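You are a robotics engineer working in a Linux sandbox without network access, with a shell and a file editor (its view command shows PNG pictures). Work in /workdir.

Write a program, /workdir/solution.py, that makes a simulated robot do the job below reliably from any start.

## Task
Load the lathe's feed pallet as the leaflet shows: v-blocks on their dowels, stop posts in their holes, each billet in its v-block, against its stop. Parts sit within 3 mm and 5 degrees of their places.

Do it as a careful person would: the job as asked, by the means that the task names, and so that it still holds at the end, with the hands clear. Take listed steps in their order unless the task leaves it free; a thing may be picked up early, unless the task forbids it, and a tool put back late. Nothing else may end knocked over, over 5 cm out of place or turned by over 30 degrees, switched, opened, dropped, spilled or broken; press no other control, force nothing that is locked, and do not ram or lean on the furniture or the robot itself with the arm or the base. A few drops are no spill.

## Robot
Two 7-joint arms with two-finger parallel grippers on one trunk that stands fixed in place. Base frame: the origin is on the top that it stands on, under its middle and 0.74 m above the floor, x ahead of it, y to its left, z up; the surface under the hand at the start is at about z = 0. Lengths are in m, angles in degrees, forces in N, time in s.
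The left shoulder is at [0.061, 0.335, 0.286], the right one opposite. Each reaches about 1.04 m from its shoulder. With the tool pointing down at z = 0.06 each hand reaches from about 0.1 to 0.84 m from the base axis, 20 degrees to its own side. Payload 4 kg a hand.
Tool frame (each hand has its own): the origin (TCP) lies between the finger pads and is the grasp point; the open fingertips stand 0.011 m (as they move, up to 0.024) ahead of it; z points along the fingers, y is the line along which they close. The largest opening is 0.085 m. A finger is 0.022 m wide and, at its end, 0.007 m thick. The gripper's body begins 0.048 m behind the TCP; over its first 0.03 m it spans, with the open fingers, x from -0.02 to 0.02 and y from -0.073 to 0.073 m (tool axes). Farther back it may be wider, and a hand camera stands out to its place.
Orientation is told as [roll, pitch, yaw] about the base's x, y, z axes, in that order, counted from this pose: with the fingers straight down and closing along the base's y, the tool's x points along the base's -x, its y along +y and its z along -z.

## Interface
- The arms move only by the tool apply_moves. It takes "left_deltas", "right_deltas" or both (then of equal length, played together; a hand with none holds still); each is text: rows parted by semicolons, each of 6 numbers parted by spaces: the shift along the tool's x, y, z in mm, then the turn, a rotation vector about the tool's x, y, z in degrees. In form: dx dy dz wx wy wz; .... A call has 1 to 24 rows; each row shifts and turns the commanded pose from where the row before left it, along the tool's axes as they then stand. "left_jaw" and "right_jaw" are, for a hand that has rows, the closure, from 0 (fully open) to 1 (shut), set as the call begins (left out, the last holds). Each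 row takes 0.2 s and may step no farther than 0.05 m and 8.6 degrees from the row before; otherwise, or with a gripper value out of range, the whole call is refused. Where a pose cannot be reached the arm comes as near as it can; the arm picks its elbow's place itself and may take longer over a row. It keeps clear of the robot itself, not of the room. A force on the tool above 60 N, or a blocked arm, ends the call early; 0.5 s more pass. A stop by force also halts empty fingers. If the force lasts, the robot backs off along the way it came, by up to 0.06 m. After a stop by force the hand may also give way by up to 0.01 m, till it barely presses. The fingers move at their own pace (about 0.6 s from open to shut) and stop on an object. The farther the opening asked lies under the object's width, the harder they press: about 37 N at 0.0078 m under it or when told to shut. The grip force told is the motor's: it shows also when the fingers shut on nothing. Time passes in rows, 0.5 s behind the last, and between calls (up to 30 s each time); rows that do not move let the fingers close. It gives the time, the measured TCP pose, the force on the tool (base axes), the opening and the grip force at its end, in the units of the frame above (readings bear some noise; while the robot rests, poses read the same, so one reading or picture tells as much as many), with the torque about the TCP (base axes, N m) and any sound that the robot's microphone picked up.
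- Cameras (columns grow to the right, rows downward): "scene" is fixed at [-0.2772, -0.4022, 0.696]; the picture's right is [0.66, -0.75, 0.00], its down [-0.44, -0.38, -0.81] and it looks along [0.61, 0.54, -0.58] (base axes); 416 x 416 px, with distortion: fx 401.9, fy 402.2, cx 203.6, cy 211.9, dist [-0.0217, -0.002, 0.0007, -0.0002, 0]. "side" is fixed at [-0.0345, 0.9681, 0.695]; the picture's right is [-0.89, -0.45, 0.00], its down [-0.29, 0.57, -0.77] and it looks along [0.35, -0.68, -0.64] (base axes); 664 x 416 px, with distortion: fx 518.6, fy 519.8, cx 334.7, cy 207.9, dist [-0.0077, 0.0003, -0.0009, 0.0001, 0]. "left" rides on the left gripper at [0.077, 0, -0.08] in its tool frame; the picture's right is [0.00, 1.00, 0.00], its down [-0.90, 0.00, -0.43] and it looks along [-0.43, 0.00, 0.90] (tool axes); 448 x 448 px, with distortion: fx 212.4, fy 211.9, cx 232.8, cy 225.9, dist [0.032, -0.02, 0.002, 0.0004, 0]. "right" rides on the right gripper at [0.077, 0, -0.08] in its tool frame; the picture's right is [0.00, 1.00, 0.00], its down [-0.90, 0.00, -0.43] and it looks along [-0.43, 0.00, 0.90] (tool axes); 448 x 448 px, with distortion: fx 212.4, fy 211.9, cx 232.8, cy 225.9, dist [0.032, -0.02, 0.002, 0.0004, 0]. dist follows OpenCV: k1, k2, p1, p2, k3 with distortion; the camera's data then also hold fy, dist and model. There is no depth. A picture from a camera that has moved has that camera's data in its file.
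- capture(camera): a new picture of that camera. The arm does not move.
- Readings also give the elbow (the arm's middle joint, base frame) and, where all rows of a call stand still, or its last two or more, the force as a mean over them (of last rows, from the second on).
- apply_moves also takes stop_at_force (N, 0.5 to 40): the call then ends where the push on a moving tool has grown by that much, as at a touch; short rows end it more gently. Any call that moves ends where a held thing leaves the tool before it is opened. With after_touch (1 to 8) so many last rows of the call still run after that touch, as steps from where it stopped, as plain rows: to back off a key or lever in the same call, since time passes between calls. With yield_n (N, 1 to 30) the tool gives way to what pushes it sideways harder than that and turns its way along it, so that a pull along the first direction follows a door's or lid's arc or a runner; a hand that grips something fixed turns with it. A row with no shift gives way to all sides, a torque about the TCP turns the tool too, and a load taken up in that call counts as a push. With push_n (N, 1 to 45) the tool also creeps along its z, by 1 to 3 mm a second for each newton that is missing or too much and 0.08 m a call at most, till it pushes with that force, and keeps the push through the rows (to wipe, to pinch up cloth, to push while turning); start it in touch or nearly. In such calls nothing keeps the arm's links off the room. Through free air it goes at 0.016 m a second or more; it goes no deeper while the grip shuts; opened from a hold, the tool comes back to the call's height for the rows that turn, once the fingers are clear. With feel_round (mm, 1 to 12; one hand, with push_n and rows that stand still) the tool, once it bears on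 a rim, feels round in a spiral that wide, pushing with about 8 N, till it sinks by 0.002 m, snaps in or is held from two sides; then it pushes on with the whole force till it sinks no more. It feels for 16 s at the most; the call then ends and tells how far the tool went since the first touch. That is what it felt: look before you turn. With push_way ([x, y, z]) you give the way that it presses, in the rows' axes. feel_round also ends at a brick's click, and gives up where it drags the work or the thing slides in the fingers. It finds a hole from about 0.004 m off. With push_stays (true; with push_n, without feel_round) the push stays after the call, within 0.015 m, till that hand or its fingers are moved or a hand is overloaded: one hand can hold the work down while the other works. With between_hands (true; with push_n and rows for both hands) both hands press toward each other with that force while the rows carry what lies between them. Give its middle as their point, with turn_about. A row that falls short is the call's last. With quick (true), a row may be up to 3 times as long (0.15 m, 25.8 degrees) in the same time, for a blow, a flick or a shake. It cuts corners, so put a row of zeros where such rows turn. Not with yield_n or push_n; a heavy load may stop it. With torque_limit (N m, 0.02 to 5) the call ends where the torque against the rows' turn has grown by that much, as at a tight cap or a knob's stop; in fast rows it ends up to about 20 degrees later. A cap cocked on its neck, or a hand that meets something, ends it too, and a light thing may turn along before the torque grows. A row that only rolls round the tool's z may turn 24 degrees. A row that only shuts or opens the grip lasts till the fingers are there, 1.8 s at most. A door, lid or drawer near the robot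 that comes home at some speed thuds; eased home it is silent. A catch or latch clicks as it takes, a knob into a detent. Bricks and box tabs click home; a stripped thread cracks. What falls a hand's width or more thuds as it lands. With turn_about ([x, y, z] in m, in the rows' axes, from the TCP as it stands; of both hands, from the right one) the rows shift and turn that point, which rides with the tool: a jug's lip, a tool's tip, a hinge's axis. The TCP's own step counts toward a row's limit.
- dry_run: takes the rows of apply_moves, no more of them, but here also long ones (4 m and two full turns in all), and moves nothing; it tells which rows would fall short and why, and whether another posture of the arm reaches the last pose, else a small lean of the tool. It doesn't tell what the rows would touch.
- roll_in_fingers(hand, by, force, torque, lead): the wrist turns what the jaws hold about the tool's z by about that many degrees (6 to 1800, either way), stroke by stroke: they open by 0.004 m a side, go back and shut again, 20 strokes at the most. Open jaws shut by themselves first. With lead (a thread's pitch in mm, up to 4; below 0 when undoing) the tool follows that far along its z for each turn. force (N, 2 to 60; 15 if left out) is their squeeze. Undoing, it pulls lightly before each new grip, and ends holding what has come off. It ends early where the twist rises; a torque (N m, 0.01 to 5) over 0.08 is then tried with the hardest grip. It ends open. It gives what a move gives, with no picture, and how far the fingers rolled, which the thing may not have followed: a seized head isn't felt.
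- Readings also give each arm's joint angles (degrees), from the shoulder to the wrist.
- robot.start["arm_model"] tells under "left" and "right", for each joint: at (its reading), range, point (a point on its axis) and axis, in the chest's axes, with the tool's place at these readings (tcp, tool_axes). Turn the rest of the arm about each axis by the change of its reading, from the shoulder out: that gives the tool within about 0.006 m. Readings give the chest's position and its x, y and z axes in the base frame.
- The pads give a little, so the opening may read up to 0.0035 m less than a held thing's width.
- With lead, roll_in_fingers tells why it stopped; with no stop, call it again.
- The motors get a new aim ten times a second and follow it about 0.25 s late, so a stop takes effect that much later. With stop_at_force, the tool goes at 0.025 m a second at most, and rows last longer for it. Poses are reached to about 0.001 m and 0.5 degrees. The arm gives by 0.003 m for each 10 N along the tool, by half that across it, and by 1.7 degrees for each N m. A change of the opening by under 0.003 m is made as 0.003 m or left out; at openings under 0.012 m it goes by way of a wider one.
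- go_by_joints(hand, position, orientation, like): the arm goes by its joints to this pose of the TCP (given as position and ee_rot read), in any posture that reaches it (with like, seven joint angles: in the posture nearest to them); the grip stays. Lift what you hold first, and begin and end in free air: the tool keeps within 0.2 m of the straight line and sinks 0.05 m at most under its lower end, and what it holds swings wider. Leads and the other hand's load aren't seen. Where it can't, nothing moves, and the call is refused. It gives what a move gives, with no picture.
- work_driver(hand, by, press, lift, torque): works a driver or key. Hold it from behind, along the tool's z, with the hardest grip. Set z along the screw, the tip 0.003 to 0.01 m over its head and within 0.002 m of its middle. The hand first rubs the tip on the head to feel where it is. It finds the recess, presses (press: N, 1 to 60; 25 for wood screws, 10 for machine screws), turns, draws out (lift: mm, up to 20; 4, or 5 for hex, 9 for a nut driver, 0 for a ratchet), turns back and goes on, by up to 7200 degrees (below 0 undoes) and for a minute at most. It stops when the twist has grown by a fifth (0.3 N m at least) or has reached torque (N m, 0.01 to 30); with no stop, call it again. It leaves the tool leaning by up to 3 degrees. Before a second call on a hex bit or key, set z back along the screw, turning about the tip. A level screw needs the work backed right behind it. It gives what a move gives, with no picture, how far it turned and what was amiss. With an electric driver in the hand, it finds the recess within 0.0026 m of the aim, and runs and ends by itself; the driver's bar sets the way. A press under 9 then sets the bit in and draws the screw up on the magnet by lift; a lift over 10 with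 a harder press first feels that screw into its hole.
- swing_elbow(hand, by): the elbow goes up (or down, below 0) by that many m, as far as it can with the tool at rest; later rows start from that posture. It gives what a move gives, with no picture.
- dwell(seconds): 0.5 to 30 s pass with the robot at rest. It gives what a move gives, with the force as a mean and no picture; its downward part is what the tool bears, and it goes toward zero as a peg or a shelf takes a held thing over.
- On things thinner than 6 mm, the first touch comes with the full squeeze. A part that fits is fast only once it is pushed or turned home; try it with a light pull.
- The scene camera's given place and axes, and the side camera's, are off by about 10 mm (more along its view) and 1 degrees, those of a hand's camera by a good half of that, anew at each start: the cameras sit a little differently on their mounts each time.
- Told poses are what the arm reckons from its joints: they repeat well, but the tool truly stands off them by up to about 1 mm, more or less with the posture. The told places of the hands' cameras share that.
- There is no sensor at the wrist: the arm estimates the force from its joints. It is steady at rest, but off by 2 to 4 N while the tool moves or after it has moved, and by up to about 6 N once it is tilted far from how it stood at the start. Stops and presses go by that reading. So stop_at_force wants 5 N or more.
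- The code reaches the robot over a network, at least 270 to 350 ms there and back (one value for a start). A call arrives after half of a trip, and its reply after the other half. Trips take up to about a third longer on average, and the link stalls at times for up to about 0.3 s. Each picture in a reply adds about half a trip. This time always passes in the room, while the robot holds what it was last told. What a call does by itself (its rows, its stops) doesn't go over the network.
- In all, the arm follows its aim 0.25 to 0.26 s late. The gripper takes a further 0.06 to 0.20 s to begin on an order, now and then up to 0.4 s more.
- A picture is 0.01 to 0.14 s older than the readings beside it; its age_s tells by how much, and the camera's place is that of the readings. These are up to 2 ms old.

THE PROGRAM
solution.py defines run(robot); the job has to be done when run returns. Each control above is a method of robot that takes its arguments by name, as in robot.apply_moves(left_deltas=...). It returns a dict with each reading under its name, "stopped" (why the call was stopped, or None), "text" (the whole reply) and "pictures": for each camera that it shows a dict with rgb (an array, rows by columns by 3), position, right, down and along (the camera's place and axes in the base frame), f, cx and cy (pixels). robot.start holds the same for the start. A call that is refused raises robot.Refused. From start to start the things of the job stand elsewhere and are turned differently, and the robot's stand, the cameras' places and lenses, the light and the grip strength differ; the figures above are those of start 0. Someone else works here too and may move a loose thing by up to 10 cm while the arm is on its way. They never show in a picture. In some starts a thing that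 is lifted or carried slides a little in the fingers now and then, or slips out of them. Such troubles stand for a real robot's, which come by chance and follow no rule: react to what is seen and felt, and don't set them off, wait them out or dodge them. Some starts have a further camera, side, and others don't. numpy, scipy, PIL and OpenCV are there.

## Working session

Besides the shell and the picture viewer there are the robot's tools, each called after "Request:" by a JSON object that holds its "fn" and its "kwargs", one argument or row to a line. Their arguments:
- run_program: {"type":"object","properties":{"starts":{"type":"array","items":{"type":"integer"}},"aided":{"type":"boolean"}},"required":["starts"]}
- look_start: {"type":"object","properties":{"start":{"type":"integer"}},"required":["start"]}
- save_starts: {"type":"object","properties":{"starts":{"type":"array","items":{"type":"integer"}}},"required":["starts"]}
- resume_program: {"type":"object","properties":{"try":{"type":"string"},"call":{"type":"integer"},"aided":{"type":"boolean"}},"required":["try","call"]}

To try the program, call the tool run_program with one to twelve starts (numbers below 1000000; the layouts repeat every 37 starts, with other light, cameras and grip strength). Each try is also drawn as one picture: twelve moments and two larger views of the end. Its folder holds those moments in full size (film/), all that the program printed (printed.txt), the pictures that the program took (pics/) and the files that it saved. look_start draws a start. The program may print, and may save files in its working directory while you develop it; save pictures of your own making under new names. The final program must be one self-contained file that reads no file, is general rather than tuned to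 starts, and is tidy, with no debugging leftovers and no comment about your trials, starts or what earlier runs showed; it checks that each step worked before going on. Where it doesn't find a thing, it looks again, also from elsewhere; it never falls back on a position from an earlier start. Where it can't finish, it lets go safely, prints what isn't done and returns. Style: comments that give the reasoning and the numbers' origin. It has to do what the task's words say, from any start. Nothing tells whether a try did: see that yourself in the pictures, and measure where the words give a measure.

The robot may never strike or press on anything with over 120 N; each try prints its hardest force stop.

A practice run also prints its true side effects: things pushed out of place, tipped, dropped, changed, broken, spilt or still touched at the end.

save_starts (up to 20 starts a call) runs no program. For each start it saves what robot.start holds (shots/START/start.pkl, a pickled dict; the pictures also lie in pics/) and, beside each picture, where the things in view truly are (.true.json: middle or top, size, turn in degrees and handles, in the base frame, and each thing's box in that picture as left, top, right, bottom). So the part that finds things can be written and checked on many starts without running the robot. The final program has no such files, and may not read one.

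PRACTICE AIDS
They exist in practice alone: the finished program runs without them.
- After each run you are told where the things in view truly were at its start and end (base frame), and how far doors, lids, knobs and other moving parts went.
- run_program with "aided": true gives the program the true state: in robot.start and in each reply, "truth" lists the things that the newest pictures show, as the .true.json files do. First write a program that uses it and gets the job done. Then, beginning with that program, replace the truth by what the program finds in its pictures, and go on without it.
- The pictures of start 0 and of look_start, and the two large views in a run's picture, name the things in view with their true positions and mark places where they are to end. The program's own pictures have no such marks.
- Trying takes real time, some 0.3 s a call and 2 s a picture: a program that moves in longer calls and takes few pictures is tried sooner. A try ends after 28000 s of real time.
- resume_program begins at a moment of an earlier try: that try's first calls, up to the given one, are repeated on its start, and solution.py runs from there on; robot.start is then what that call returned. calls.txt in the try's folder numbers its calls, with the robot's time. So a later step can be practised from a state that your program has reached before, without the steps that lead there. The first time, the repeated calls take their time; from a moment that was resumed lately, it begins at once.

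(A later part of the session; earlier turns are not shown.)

```bash
cd /workdir; wc -l dev/parts/*; cat dev/build.sh; cat dev/parts/a_head.py dev/parts/b_geom.py dev/parts/c_shapes.py
```

```text
   18 dev/parts/a_head.py
  155 dev/parts/b_geom.py
  136 dev/parts/c_shapes.py
  226 dev/parts/d_view.py
  196 dev/parts/e_arm.py
  120 dev/parts/f_parts.py
  124 dev/parts/f_search.py
  132 dev/parts/g_plan.py
  176 dev/parts/h_scene.py
  377 dev/parts/i_job.py
 1660 total
#!/bin/bash
# build.sh [final|dev]
cd /workdir; cat dev/parts/*.py > solution.py
[ "$1" != final ] && cat dev/stub.py >> solution.py
tar czf dev/bak/$(date +%d%H%M%S).tgz dev/parts
python3 -c "import ast;ast.parse(open('solution.py').read())" && wc -l solution.py
"""Load the lathe's feed pallet: five v-blocks, five stop posts, five billets.

Everything is found with the two hand cameras, by fitting the edges of solid
models to the pictures.  Each part is then fetched with a grip chosen for reach
and clearance, measured again in the fingers above its place, set down against
a force limit and inspected.  Lengths are in m, angles in degrees, forces in N.
"""
import itertools
from contextlib import suppress
from functools import cached_property, lru_cache

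import cv2
import numpy as np
from scipy.ndimage import maximum_filter
from scipy.spatial import ConvexHull
from scipy.spatial.distance import cdist
from scipy.spatial.transform import Rotation

# ------------------------------------------------------------------ geometry

X, Y, Z = np.eye(3)
inv = np.linalg.inv
norm = np.linalg.norm


def unit(v):
    return np.asarray(v, float) / np.maximum(norm(v, axis=-1, keepdims=True), 1e-12)


def wrap(angle):
    return (angle + 180) % 360 - 180


def heading(v):
    return np.degrees(np.arctan2(v[1], v[0]))


def angle_about(a, b, axis):
    return np.degrees(np.arctan2(np.cross(a, b) @ axis, a @ b))


def shift(*offset):
    T = np.eye(4)
    T[:3, 3] = np.ravel(offset)
    return T


def turn(vector):
    """Pose that turns by a rotation vector in degrees."""
    T = np.eye(4)
    T[:3, :3] = cv2.Rodrigues(np.radians(np.asarray(vector, float)))[0]
    return T


def twist(T):
    """Shift and rotation vector of a pose, as six numbers."""
    return np.r_[T[:3, 3], Rotation.from_matrix(T[:3, :3]).as_rotvec(degrees=True)]


def untwist(six):
    T = turn(six[3:])
    T[:3, 3] = six[:3]
    return T


def carry(T, points):
    return points @ T[:3, :3].T + T[:3, 3]


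def apart(A, B):
    """Distance and angle between two poses."""
    six = twist(inv(A) @ B)
    return norm(six[:3]), norm(six[3:])


def box(xs, ys, zs):
    return np.array(list(itertools.product(xs, ys, zs)), float)


def circle(radius, z, x=0.0, y=0.0, count=24):
    a = np.linspace(0, 2 * np.pi, count, endpoint=False)
    return np.c_[x + radius * np.cos(a), y + radius * np.sin(a), np.full(count, z)]


def drum(radius, low, high, x=0.0, y=0.0):
    return np.vstack([circle(radius, z, x, y, 16) for z in (low, high)])


class Shape:
    """A rigid thing: convex solids for hiding and clearance, edges for fitting."""

    def __init__(self, *solids):
        self.solids = solids
        self.planes = [np.unique(ConvexHull(s).equations.round(6), axis=0) for s in solids]
        self.corners = np.vstack(solids)
        self.low, self.high = self.corners.min(0), self.corners.max(0)
        self.middle = (self.low + self.high) / 2
        self.radius = norm(self.corners - self.middle, axis=1).max()
        self.edges = np.empty((0, 9))   # point, direction, way to the brighter side (or 0)
        self.barrel = None              # radius, bottom and top of a round side along z

    def add_line(self, *corners, step=0.003, bright=0):
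        """Straight edges, without their rounded ends; bright is 1 where the side of their middle is brighter."""
        for a, b in zip(np.array(corners[:-1]), np.array(corners[1:])):
            count = max(1, round(norm(b - a) / step) - 1)
            inward = bright * unit(np.mean(corners, axis=0) - (a + b) / 2)
            for k in np.arange(1, count + 1) / (count + 1):
                self.edges = np.vstack([self.edges, np.r_[a + k * (b - a), unit(b - a), inward]])

    def add_circle(self, radius, z, x=0.0, y=0.0, bright=0, count=16):
        """A level round edge; bright is 1 where its outside is brighter, -1 its inside."""
        out = circle(1, 0, count=count)
        rows = np.c_[circle(radius, z, x, y, count), np.cross(Z, out), bright * out]
        self.edges = np.vstack([self.edges, rows])

    def outline(self, eye):
        """The edges, with the two lines along which a round side turns away from eye."""
        if self.barrel is None:
            return self.edges
        radius, low, high = self.barrel
        spread = np.degrees(np.arccos(radius / max(norm(eye[:2]), 1.01 * radius)))
        heights = np.linspace(low, high, int((high - low) / 0.003) + 2)[1:-1]
        rows = np.zeros((2, len(heights), 9))
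        for row, a in zip(rows, np.radians(heading(eye) + np.array([-spread, spread]))):
            row[:, :2], row[:, 2], row[:, 5] = (radius * np.cos(a), radius * np.sin(a)), heights, 1
        return np.vstack([self.edges, *rows])

    def distance(self, points):
        """How far points lie outside (never overestimated); below 0 inside."""
        return np.min([(points @ p[:, :3].T + p[:, 3]).max(1) for p in self.planes], axis=0)

    def hides(self, eye, points, grow):
        """Which points the shape, grown by a margin, hides from eye."""
        hidden = np.zeros(len(points), bool)
        for p in self.planes:
            outside = p[:, :3] @ eye + p[:, 3] - grow
            rate = (points - eye) @ p[:, :3].T + 1e-12
            crossing = -outside / rate
            enter = np.where(rate < 0, crossing, 0).max(1)
            leave = np.where(rate > 0, crossing, 1).min(1)
            hidden |= enter < np.minimum(leave, 1)
        return hidden

    @cached_property
    def skins(self):
        """Points on each solid's surface, about a fifth of its size apart."""
        weights = np.array([w for w in itertools.product(range(6), repeat=3) if sum(w) == 5]) / 5
        skins = []
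        for solid in self.solids:
            points = np.vstack([solid, *weights @ solid[ConvexHull(solid).simplices]])
            cell = np.clip(np.ptp(solid, axis=0) / 4, 0.002, 0.012)
            skins.append(points[np.unique(np.round(points / cell), axis=0, return_index=True)[1]])
        return skins

    @cached_property
    def skin(self):
        points = np.vstack(self.skins)
        return points[self.distance(points) > -1e-4]


def clearance(points, obstacles, enough=0.05):
    """The least distance from points to obstacles, given as (shape, pose); at most enough."""
    middle = (points.min(0) + points.max(0)) / 2
    radius = norm(points.max(0) - middle)
    for shape, T in obstacles:
        if norm(carry(T, shape.middle) - middle) < radius + shape.radius + enough:
            local = (points - T[:3, 3]) @ T[:3, :3]
            local = local[((local > shape.low - abs(enough)) & (local < shape.high + abs(enough))).all(1)]
            if len(local):
                enough = min(enough, shape.distance(local).min())
    return enough


# ---------------------------------------------------------------- the things
# Sizes were measured on close pictures of the parts and by touching the bench.

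PLATE_TOP = 0.019
DOWEL_TOP = 0.030
PITCH = 0.076                    # between the pallet's stations, along its x
BLOCK_Y = -0.0025                # a v-block's middle on the pallet; its dowels are LUG either side
LUG = 0.028
NEAR_HOLE, FAR_HOLE = 0.0455, 0.0655
GROOVE = 0.014                   # height of the foot of the 90 degree groove in a v-block
POST_RADIUS, POST_LENGTH, SPIGOT = 0.008, 0.065, 0.012
RACK_TOP, RACK_HOLES = 0.017, 0.044 * np.arange(-2, 3)
SQUARE = [(-1, -1), (1, -1), (1, 1), (-1, 1), (-1, -1)]

# The leaflet's plan, stations 1 to 5: v-block and its height; billet, its length and diameter.
PLAN = [("blue", 0.033, "aluminium", 0.120, 0.045),
        ("green", 0.026, "copper", 0.080, 0.028),
        ("red", 0.031, "nylon", 0.120, 0.040),
        ("yellow", 0.028, "steel", 0.080, 0.032),
        ("white", 0.025, "brass", 0.120, 0.025)]


def pallet_shape():
    """Origin on the bench under the middle; x from station 1 to 5, y toward the holes."""
    length, width = 0.1958, 0.0827
    stations = PITCH * np.arange(-2, 3)
    dowels = list(itertools.product(stations, (BLOCK_Y - LUG, BLOCK_Y + LUG)))
    shape = Shape(box((-length, length), (-width, width), (0, PLATE_TOP)),
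                  *(drum(0.0033, PLATE_TOP, DOWEL_TOP, x, y) for x, y in dowels))
    for z in (0.0017, PLATE_TOP - 0.0003):
        shape.add_line(*((x * length, y * width, z) for x, y in SQUARE), step=0.012)
    for x, y in itertools.product(stations, (NEAR_HOLE, FAR_HOLE)):     # the white rings
        shape.add_circle(0.0082, PLATE_TOP, x, y, bright=-1)
        shape.add_circle(0.0058, PLATE_TOP, x, y, bright=1)
    return shape


def block_shape(height):
    """Origin under the middle; the groove and the two lugs lie along y."""
    side, end, lug_side, lug_end, lug_top = 0.024, 0.020, 0.015, 0.037, 0.006
    mouth = height - GROOVE
    halves = [np.array([(s * x, y, z) for y in (-end, end) for x, z in
                        ((0, 0), (side, 0), (side, height), (mouth, height), (0, GROOVE))]) for s in (-1, 1)]
    shape = Shape(*halves, box((-lug_side, lug_side), (-lug_end, lug_end), (0, lug_top)))
    for s, t in itertools.product((-1, 1), repeat=2):
        def line(*corners):
            shape.add_line(*((s * x, t * y, z) for x, y, z in corners))
        line((0, end, GROOVE), (mouth, end, height), (side, end, height), (side, end, 0), (lug_side, end, 0))
        for x, z in ((side, 0), (side, height), (mouth, height)):
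            line((x, 0, z), (x, end, z))
        for z in (0, lug_top):
            line((lug_side, end, z), (lug_side, lug_end - 0.002, z))
            line((lug_side - 0.002, lug_end, z), (0, lug_end, z))
    for y in (-LUG, LUG):
        shape.add_circle(0.0045, lug_top, 0, y, bright=1)
    return shape


def billet_shape(length, diameter):
    """Origin in the middle, axis along z."""
    shape = Shape(drum(diameter / 2, -length / 2, length / 2))
    shape.barrel = (diameter / 2, -length / 2, length / 2)
    for z in (-length / 2, length / 2):
        shape.add_circle(diameter / 2 - 0.0005, z, count=32)
    return shape


def post_shape():
    """Origin at the shoulder that the post stands on, axis along z, spigot below, top chamfered."""
    top = POST_LENGTH - SPIGOT
    face, rim = (0.0069, top), (POST_RADIUS - 0.0001, top - 0.0014)
    shape = Shape(np.vstack([drum(POST_RADIUS, 0, rim[1]), circle(*face, count=16)]), drum(0.005, -SPIGOT, 0))
    shape.barrel = (POST_RADIUS, 0, rim[1])
    for radius, z in (face, rim, (POST_RADIUS - 0.0002, 0.0006), (0.0047, 0.0006 - SPIGOT)):
        shape.add_circle(radius, z, count=32)
    return shape


def rack_shape(*solids):
    """The posts' wooden rack, along y, with any further solids."""
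    length, width = 0.107, 0.015
    shape = Shape(box((-width, width), (-length, length), (0, RACK_TOP)), *solids)
    for z in (0, RACK_TOP):
        shape.add_line(*((x * width, y * length, z) for x, y in SQUARE), step=0.006)
    return shape


def full_rack_shape():
    """The rack with its five posts, which tell it from other wooden things."""
    top = RACK_TOP + POST_LENGTH - SPIGOT
    shape = rack_shape(*(drum(POST_RADIUS - 0.001, RACK_TOP, top, 0, y) for y in RACK_HOLES))
    for y in RACK_HOLES:
        shape.add_circle(POST_RADIUS - 0.0005, top, 0, y)
    shape.middle[2] = 0.012     # the height at which its colour is looked for
    return shape


def leaflet_shape():
    """An A3 sheet on a stand, leaning back along x by 30 degrees; origin at the middle of its lower edge."""
    sheet = [((x + 1) / 2 * 0.149, y * 0.212, 0.004 + (x + 1) / 2 * 0.258) for x, y in SQUARE]
    shape = Shape(np.vstack([sheet, box((0, 0.19), (-0.212, 0.212), (0,))]))
    shape.add_line(*sheet, step=0.012, bright=1)
    return shape


def fingertip(gap):
    """How far the fingertips stand ahead of the TCP: they swing on 57 mm links."""
    return np.sqrt(0.05715 ** 2 - (gap / 2 - 0.0049) ** 2) - 0.0326


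@lru_cache(maxsize=None)
def hand_shape(gap_mm):
    """The gripper, its camera and the wrist, in the tool frame."""
    pad, tip = gap_mm / 2000, fingertip(gap_mm / 1000)
    finger = [(pad, tip), (pad + 0.007, tip), (pad + 0.012, tip - 0.009),
              (pad + 0.015, tip - 0.038), (pad, tip - 0.038)]
    knuckle = [(pad + 0.002, tip - 0.038), (pad + 0.015, tip - 0.038), (pad + 0.031, tip - 0.047),
               (pad + 0.031, tip - 0.056), (pad + 0.002, tip - 0.056)]
    links = [(pad + 0.001, tip - 0.052), (pad + 0.031, tip - 0.052), (0.068, -0.070),
             (0.068, -0.093), (0.006, -0.080)]
    solids = [np.array([(x, s * y, z) for x in (-half, half) for y, z in profile])
              for s in (-1, 1) for profile, half in ((finger, 0.011), (knuckle, 0.014), (links, 0.020))]
    palm = np.vstack([box((-0.02, 0.02), (-0.02, 0.02), (-0.062,)), drum(0.039, -0.145, -0.085)])
    return Shape(*solids, palm,
                 box((-0.060, -0.035), (-0.022, 0.022), (-0.118, -0.075)),     # box opposite the camera
                 box((0.030, 0.078), (-0.047, 0.047), (-0.175, -0.135)),       # the wrist's own sensor head
                 drum(0.040, -0.340, -0.145),
                 box((0.035, 0.102), (-0.022, 0.022), (-0.112, -0.072)))       # camera on its bracket


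@lru_cache(maxsize=None)
def finger_shape(gap_mm):
    """The part of the hand that its own camera sees."""
    return Shape(*hand_shape(gap_mm).solids[:6])
```

```bash
cd /workdir; cat dev/parts/d_view.py dev/parts/e_arm.py
```

```text
# -------------------------------------------------------------------- seeing

# The hand camera in the tool frame as the robot tells it; calibrate() finds the true offset.
CAMERA = shift(0.0772, 0, -0.080) @ turn(-25.52 * Y) @ turn(90 * Z)


class Camera:
    """What is learnt about a hand camera; its views share it, so that it holds for older ones too."""

    def __init__(self):
        self.mount = CAMERA             # its pose in the tool frame
        self.bench = np.zeros(3)        # the bench top's tones in its pictures


class View:
    """A hand camera's picture, with where the hand stood."""

    def __init__(self, picture, gap, camera):
        told = shift(picture["position"])
        axes = np.array([picture[k] for k in ("right", "down", "along")], float).T
        told[:3, :3] = Rotation.from_matrix(axes).as_matrix()
        self.hand = told @ inv(CAMERA)
        self.camera = camera
        self.fingers = finger_shape(round(gap * 1000))
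        self.focal = np.array([picture["f"], picture.get("fy", picture["f"])])
        self.centre = np.array([picture["cx"], picture["cy"]])
        self.dist = np.array(picture.get("dist", np.zeros(5)), float)
        self.rgb = cv2.GaussianBlur(np.asarray(picture["rgb"], np.float32), (0, 0), 0.5)
        # The gripper's body fills the picture from 36 degrees under its middle on.
        self.size = np.array([self.rgb.shape[1], min(self.rgb.shape[0], int(picture["cy"] + 0.73 * picture["f"]))])

    @property
    def eye(self):
        return self.hand @ self.camera.mount

    def pixels(self, points):
        """Where points of the camera's frame show."""
        x, y = (points[:, :2] / np.maximum(points[:, 2:], 1e-3)).T
        k1, k2, p1, p2, k3 = self.dist
        r = np.minimum(x * x + y * y, 2.5)          # the lens model holds only within the picture
        gain = 1 + r * (k1 + r * (k2 + r * k3))
        return self.centre + self.focal * np.c_[x * gain + 2 * p1 * x * y + p2 * (r + 2 * x * x),
                                                y * gain + 2 * p2 * x * y + p1 * (r + 2 * y * y)]

    def project(self, points):
        return self.pixels(carry(inv(self.eye), points))

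    def sees(self, points, others=()):
        """Which points of the base frame are in the picture and not behind fingers or others."""
        uv = self.project(points)
        seen = ((uv > 3) & (uv < self.size - 4)).all(1)
        eye = self.eye[:3, 3]
        for shape, T in [(self.fingers, self.hand), *others]:
            # only sight lines that pass through the thing's bounding sphere need the exact test
            toward, rays = carry(T, shape.middle) - eye, points - eye
            along = np.clip(rays @ toward / (rays * rays).sum(1), 0, 1)
            near = seen & (norm(rays * along[:, None] - toward, axis=1) < shape.radius + 0.002)
            if near.any():
                back = inv(T)
                seen[near] = ~shape.hides(carry(back, eye), carry(back, points[near]), 0.0012)
        return seen

    def open_pixels(self, others):
        """1 in the picture, but 0 on the fingers and on others."""
        mask = np.ones(self.size[::-1], np.uint8)
        for shape, T in [(self.fingers, self.hand), *others]:
            for skin in shape.skins:
                points = carry(inv(self.eye) @ T, skin)
                points = points[points[:, 2] > 0.1 * norm(points, axis=1)]      # those before the lens
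                if len(points):
                    cv2.fillConvexPoly(mask, cv2.convexHull(self.pixels(points).astype(np.int32)), 0)
        return cv2.erode(mask, np.ones((5, 5)), borderValue=0).astype(np.float32)


def sample(image, uv):
    """Image values at positions given as an array of rows by columns by 2."""
    return cv2.remap(image, np.asarray(uv, np.float32), None, cv2.INTER_LINEAR, None, cv2.BORDER_REPLICATE)


STEP = 0.5          # pixels between the samples across an edge
FEW = 15            # fewer visible edge points than this do not fix a pose


def edge_profiles(view, shape, placed, steps, others, reach):
    """Contrast across each visible model edge, and how each parameter would move that edge.

    placed is the shape's pose in the camera's frame; steps are the same after a
    small change of each parameter in turn.
    """
    eye = inv(placed)[:3, 3]
    edges = shape.outline(eye)
    edges = edges[~shape.hides(eye, edges[:, :3], -0.0005)]
    edges = edges[view.sees(carry(view.eye @ placed, edges[:, :3]), others)]
    if not len(edges):
        return np.empty((0, int(2 * reach / STEP) + 1)), np.empty((0, len(steps)))
    points = edges[:, :3]
    uv = view.pixels(carry(placed, points))
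    along = unit(view.pixels(carry(placed, points + 1e-4 * edges[:, 3:6])) - uv)
    across = along[:, ::-1] * [1, -1]
    sign = np.sign(((view.pixels(carry(placed, points + 1e-4 * edges[:, 6:])) - uv) * across).sum(1))
    offsets = np.arange(-reach - 3.5, reach + 3.5 + STEP / 2, STEP)
    line = uv[:, None] + offsets[:, None] * across[:, None]
    colours = sum(sample(view.rgb, line + k * along[:, None]) for k in (-1, 0, 1)) / 3
    # The rise over 2 pixels, less a share of the rise over 7, so that soft shadows and highlights drop out.
    rise = colours[:, 9:-5] - colours[:, 5:-9] - 0.22 * (colours[:, 14:] - colours[:, :-14])
    # Contrast is judged against the local brightness, so that dim and bright pictures read alike.
    contrast = norm(rise, axis=2) / (norm(colours, axis=2).mean(1, keepdims=True) + 60)
    contrast[sign[:, None] * rise.sum(2) < 0] = 0
    moves = np.array([((view.pixels(carry(T, points)) - uv) * across).sum(1) for T in steps]).T
    return contrast, moves


def strength(contrast):
    """0 for picture grain, near 1 for any real edge, so that no single edge outvotes the rest."""
    return contrast ** 2 / (contrast ** 2 + 0.035 ** 2)


def peaks(contrast):
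    """Strength of the edges in each profile: 0 except where the contrast is greatest."""
    return np.where(contrast >= maximum_filter(contrast, (1, 3)), strength(contrast), 0)


def best_guesses(contrast, moves, x, spread):
    """The three best different steps from x: many random ones, each pulled onto its nearest edges."""
    votes, rows = peaks(contrast).astype(np.float32), np.arange(len(contrast))
    offsets = STEP * (np.arange(votes.shape[1], dtype=np.float32) - votes.shape[1] // 2)
    tries = spread * np.random.default_rng(0).normal(size=(1500, len(x)))
    tries[0] = 0
    products = (moves[:, :, None] * moves[:, None]).reshape(len(moves), -1)
    for width, keep in ((max(2, offsets[-1] / 8), 150), (1.5, 60), (1.0, 30)):
        pulls = votes[:, None] * np.exp(-0.5 * ((offsets[:, None] - offsets) / width) ** 2)
        worth, nearest = pulls.max(2), offsets[pulls.argmax(2)]
        worth[:, [0, -1]] = 0
        for _ in range(3):
            index = np.clip(np.rint((tries @ moves.T - offsets[0]) / STEP), 0, len(offsets) - 1).astype(int)
            order = np.argsort(0.002 * ((x + tries) ** 2).sum(1) - worth[rows, index].mean(1))[:keep]
            weight, aim = worth[rows, index[order]] ** 2 / width ** 2, nearest[rows, index[order]]
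            normal = (weight @ products).reshape(-1, len(x), len(x)) + np.eye(len(x))
            tries = np.linalg.solve(normal, ((weight * aim) @ moves - x)[..., None])[..., 0]
        shifts = tries @ moves.T
        twin = np.triu(cdist(shifts, shifts) < 0.7 * np.sqrt(len(moves)), 1).any(0)
        tries = tries[~twin]
    return tries[:3]


def fit_edges(views, shape, place, count, others=(), search=True):
    """Fit parameters so that the shape's edges fall on edges of the pictures.

    place(parameters, view) is the shape's pose in that camera's frame.  The
    parameters are scaled so that 1 is their expected size.  Returns them and their
    support: the share of the visible edge points that found an edge, about 0.3 by chance.
    """
    def measure(x, reach):
        parts = [edge_profiles(v, shape, place(x, v), [place(x + 0.01 * e, v) for e in np.eye(count)],
                               others, reach) for v in views]
        return np.vstack([p[0] for p in parts]), np.vstack([p[1] for p in parts]) / 0.01

    def guesses(x, spread):
        moves = measure(x, 1)[1]
        if len(moves) < FEW:
            return []
        contrast, moves = measure(x, int(np.clip(2.5 * spread * np.median(norm(moves, axis=1)), 4, 30)))
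        return list(x + best_guesses(contrast, moves, x, spread))

    def polish(x):
        for width in (1.2, 0.7, 0.5):
            contrast, moves = measure(x, 3)
            if len(moves) < FEW:
                return x, 0.0
            before, here, after = contrast[:, :-2], contrast[:, 1:-1], contrast[:, 2:]
            offset = STEP * (np.arange(here.shape[1]) + 1
                             + (after - before) / np.maximum(2 * (2 * here - before - after), 1e-6)) - 3
            weight = peaks(contrast)[:, 1:-1]
            pick = (np.arange(len(here)), (weight / (1 + (offset / (2 * width)) ** 2)).argmax(1))
            offset, weight = np.clip(offset[pick], -4, 4), weight[pick]
            step = np.zeros(count)
            for _ in range(4):
                w = weight / (1 + ((offset - moves @ step) / width) ** 2) ** 2
                step = np.linalg.solve(moves.T @ (w[:, None] * moves) + np.eye(count), moves.T @ (w * offset) - x)
            x = x + step
        return x, np.mean(weight * np.exp(-((offset - moves @ step) / 1.3) ** 2))

    # The profiles hold only near where they were taken, so the search is repeated from its best result.
    fits = [polish(np.zeros(count))]
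    for spread in (1.2, 0.5) if search else ():
        start = fits[0][0] if spread < 1 else np.zeros(count)
        fits += [polish(x) for x in guesses(start, spread)[:3 if spread > 1 else 1]]
        fits.sort(key=lambda fit: 0.002 * fit[0] @ fit[0] - fit[1])
    return fits[0]


def fit_pose(views, shape, start, doubt, others=(), search=True, axes=None):
    """Refine a pose.  doubt is its uncertainty along and about axes (the base's if left out)."""
    free = np.flatnonzero(doubt)
    scale = np.diag(doubt)[free]
    frame = np.eye(4) if axes is None else axes.copy()
    frame[:3, 3] = carry(start, shape.middle)
    rest = inv(frame) @ start

    def moved(x):
        return frame @ untwist(x @ scale) @ rest

    back = {view: inv(view.eye) for view in views}
    x, support = fit_edges(views, shape, lambda x, v: back[v] @ moved(x), len(free), others, search)
    return moved(x), support


def fit_mount(views, shape, pose):
    """Where a camera sits on its hand, from its pictures of one level thing: (mount, pose, support).

    The told place is off by some 5 mm and 0.5 degrees, and by up to 20 mm along the view.
    """
    scale = np.array([0.005, 0.005, 0.006, 0.6, 0.6, 0.6, 0.004, 0.004, 0.0005, 1])
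    best = (CAMERA, pose, 0)
    for along in (0, 0.012, -0.012, 0.022, -0.022):
        def moved(x, start=CAMERA @ shift(along * Z)):
            return start @ untwist((x * scale)[:6]), pose @ untwist(np.r_[(x * scale)[6:9], 0, 0, x[9]])

        x, support = fit_edges(views, shape, lambda x, v: inv(v.hand @ moved(x)[0]) @ moved(x)[1], len(scale))
        if support > best[2]:
            best = (*moved(x), support)
        if support > 0.72:
            break
    return best


# ------------------------------------------------------------------ the arms
# The lengths are those of robot.start["arm_model"].

SHOULDER = {"left": np.array([0.06, 0.33, 0.2857]), "right": np.array([0.06, -0.33, 0.2857])}
MIRROR = {"left": 1, "right": -1}
OTHER = {"left": "right", "right": "left"}
UPPER_ARM, FOREARM, HAND = 0.4208, 0.3143, 0.3095
OPEN = 0.0853                           # the gap at a closure of 0; it falls in proportion
DOWN = np.diag([-1.0, 1, -1, 1])        # the tool's axes at roll, pitch and yaw 0
ROD = Shape(drum(0.06, -0.03, 0.35))    # about one link of an arm


class Trouble(Exception):
    """A step did not work as planned; the job goes on from what the pictures show."""


def posture(side, T):
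    """Joint angles, elbow and wrist for a tool pose, with the elbow straight up."""
    shoulder, fingers, s = SHOULDER[side], T[:3, 2], MIRROR[side]
    wrist = T[:3, 3] - HAND * fingers
    reach, out = norm(wrist - shoulder), unit(wrist - shoulder)
    hinge = unit(np.cross(Z, out))
    cosine = np.clip((UPPER_ARM ** 2 + reach ** 2 - FOREARM ** 2) / (2 * UPPER_ARM * reach), -1, 1)
    upper = cosine * out + np.sqrt(1 - cosine ** 2) * np.cross(out, hinge)
    elbow = shoulder + UPPER_ARM * upper
    fore = unit(wrist - elbow)
    bend = unit(np.cross(fore, fingers))
    angles = [-s * heading(out), angle_about(Z, upper, hinge), 0, angle_about(upper, fore, hinge),
              s * angle_about(hinge, bend, fore), angle_about(fore, fingers, bend),
              s * angle_about(-bend, T[:3, 1], fingers)]
    return np.array(angles), elbow, wrist


def strain(side, T):
    """0 for an easy pose, 1 at the edge of the joints' ranges, more where it is out of reach.

    The edges lie a little inside the ranges, and away from a straight elbow or
    wrist, where the arm could not move the tool in every direction.
    """
    q = posture(side, T)[0]
    return max(0, (abs(q[0]) - 140) / 25, (q[3] - 128) / 14, (45 - q[3]) / 27, (abs(q[4]) - 90) / 60,
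               (q[5] - 100) / 13, (30 - q[5]) / 16, (abs(q[6]) - 135) / 33)


def to_polar(side, T):
    """A pose as: the wrist's radius and bearing from the shoulder, the TCP's height, the
    tool's lean (a level rotation vector) and its spin, both seen along that bearing.

    Paths that are straight in these numbers stay within reach and never wind
    the last joint through its stop, which lies at a spin of 0 and 360.
    """
    angles, _, wrist = posture(side, T)
    out = wrist - SHOULDER[side]
    seen = turn(-heading(out) * Z) @ T
    lean = unit(np.cross(-Z, seen[:3, 2])) * np.degrees(np.arccos(np.clip(-seen[2, 2], -1, 1)))
    about = 180 - MIRROR[side] * angles[6]
    spin = about + wrap(heading((turn(-lean) @ seen @ DOWN)[:, 0]) - about)
    return np.array([norm(out[:2]), heading(out), T[2, 3], lean[0], lean[1], spin])


def from_polar(side, polar):
    radius, bearing, height, lean_x, lean_y, spin = polar
    swing = turn(bearing * Z)
    T = swing @ turn([lean_x, lean_y, 0]) @ turn(spin * Z) @ DOWN
    T[:3, 3] = SHOULDER[side] + radius * swing[:3, 0] + HAND * T[:3, 2]
    T[2, 3] = height
    return T


def pointing(side, point, height, spin):
    """A pose at a height that points the tool at a point of the bench, with the wrist within easy reach."""
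    out = (point - SHOULDER[side])[:2]
    radius = np.clip(norm(out), 0.32, 0.60)
    lean = np.degrees(np.arctan2(norm(out) - radius, height + HAND))
    return from_polar(side, (radius, heading(out), height, 0, -lean, spin))


def polar_path(side, stops, step):
    """Poses through the polar stops, at most step and 7 degrees apart (a row may have 8.6)."""
    poses = [from_polar(side, stops[0])]
    for a, b in zip(stops, stops[1:]):
        for count in itertools.count(1):
            leg = [from_polar(side, a + (b - a) * k / count) for k in range(count + 1)]
            gaps = np.array([apart(p, q) for p, q in zip(leg, leg[1:])])
            if (gaps <= (step, 7)).all():
                break
        poses += leg[1:] if gaps.max() > 1e-6 else []
    return poses[1:]


def link_points(side, T):
    """Points along the middle of the upper arm and the forearm.

    The arm picks its elbow's place itself: between straight up and swung
    outward, the farther the higher the last joint reads, by 40 degrees at most.
    """
    angles, elbow, wrist = posture(side, T)
    shoulder = SHOULDER[side]
    swing = -MIRROR[side] * np.clip(12 + 0.2 * angles[6], 0, 40) * unit(wrist - shoulder)
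    elbows = (elbow, shoulder + carry(turn(swing), elbow - shoulder))
    return np.vstack([np.r_[np.linspace(shoulder, e, 8)[4:], np.linspace(e, wrist, 7)[1:]] for e in elbows])


def arm_body(side, T):
    """An arm at a tool pose, as obstacles for the other one."""
    _, elbow, wrist = posture(side, T)
    ways = [unit(end - elbow) for end in (SHOULDER[side], wrist)]
    return [(hand_shape(85), T)] + [(ROD, shift(elbow) @ turn(180 * unit(way + Z))) for way in ways]


class Arm:
    """One arm, its gripper and its camera."""

    def __init__(self, robot, side):
        self.robot, self.side = robot, side
        self.camera = Camera()
        self.load = None                # the thing in the fingers
        self.grip = None                # its pose in the tool frame
        self.width = None               # and its width between the pads
        self.note(robot.start)
        self.aim = self.pose            # rows count from the commanded pose, so it is kept track of

    def note(self, reply):
        def reading(name):
            return np.array(reply[f"{self.side}_{name}"], float)
        self.pose = shift(reading("position"))
        self.pose[:3, :3] = Rotation.from_euler("xyz", reading("ee_rot"), degrees=True).as_matrix()
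        self.pose = self.pose @ DOWN
        self.gap = float(reading("finger_gap"))
        self.force = reading("ft_force")
        self.stopped = reply.get("stopped")

    def follow(self, poses, gap=None, **options):
        """Go through poses, one row each.  Returns False where the call was stopped."""
        if gap is not None:
            options[f"{self.side}_jaw"] = float(np.clip(1 - gap / OPEN, 0, 1))
        for first in range(0, len(poses), 24):
            part = poses[first:first + 24]
            rows = [twist(inv(a) @ b) * [1000, 1000, 1000, 1, 1, 1] for a, b in zip([self.aim, *part], part)]
            options[f"{self.side}_deltas"] = ";".join(" ".join(f"{v:.3f}" for v in row) for row in rows)
            self.note(self.robot.apply_moves(**options))
            if self.stopped:
                self.aim = self.pose
                return False
            self.aim = part[-1]
        return True

    def line(self, goal, step=0.02, gap=None, **options):
        """Go straight to goal, and come to rest there."""
        way = twist(inv(self.aim) @ goal)
        count = int(max(norm(way[:3]) / step, norm(way[3:]) / 6)) + 1
        poses = [self.aim @ untwist(way * k / count) for k in range(1, count + 1)]
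        return self.follow(poses + [goal], gap, **options)

    def reach(self, goal, within=0.003):
        """Go straight to goal through free air, making up for the joints' friction and the load's weight."""
        for _ in range(4):
            distance, angle = apart(self.pose, goal)
            if distance < within and angle < 900 * within:      # 0.4 degrees are as good as 0.45 mm
                return
            self.aim = self.pose
            if not self.line(goal, 0.012):
                raise Trouble(f"the {self.side} hand was {self.stopped}")
        if apart(self.pose, goal)[0] > 0.004:
            raise Trouble(f"the {self.side} hand fell short")

    def fingers(self, gap):
        """Open or close; the still rows cover the gripper's delay and travel."""
        self.follow([self.aim] * 4, gap)

    def settle(self, height):
        """Press gently on down to a height, giving way sideways, so that a taper can lead the load in."""
        self.aim = self.pose
        self.line(shift(0, 0, height - self.pose[2, 3]) @ self.pose, 0.0015, yield_n=2, stop_at_force=10)
        self.aim = self.pose

    def feel_in(self):
        """Feel round for a hole while pressing straight down."""
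        self.follow([self.aim] * 2, push_n=8, feel_round=6, push_way=(-self.pose[2, :3]).tolist())
        self.aim = self.pose

    def holding(self):
        return self.gap > self.width - 0.005 and "left the" not in (self.stopped or "")

    def swing(self, goal):
        """Go by the joints, into the posture that posture() describes."""
        orientation = Rotation.from_matrix((goal @ DOWN)[:3, :3]).as_euler("xyz", degrees=True)
        self.note(self.robot.go_by_joints(hand=self.side, position=goal[:3, 3].tolist(),
                                          orientation=orientation.tolist(),
                                          like=posture(self.side, goal)[0].tolist()))
        self.aim = self.pose

    def look(self):
        return View(self.robot.capture(camera=self.side)["pictures"][self.side], self.gap, self.camera)
```

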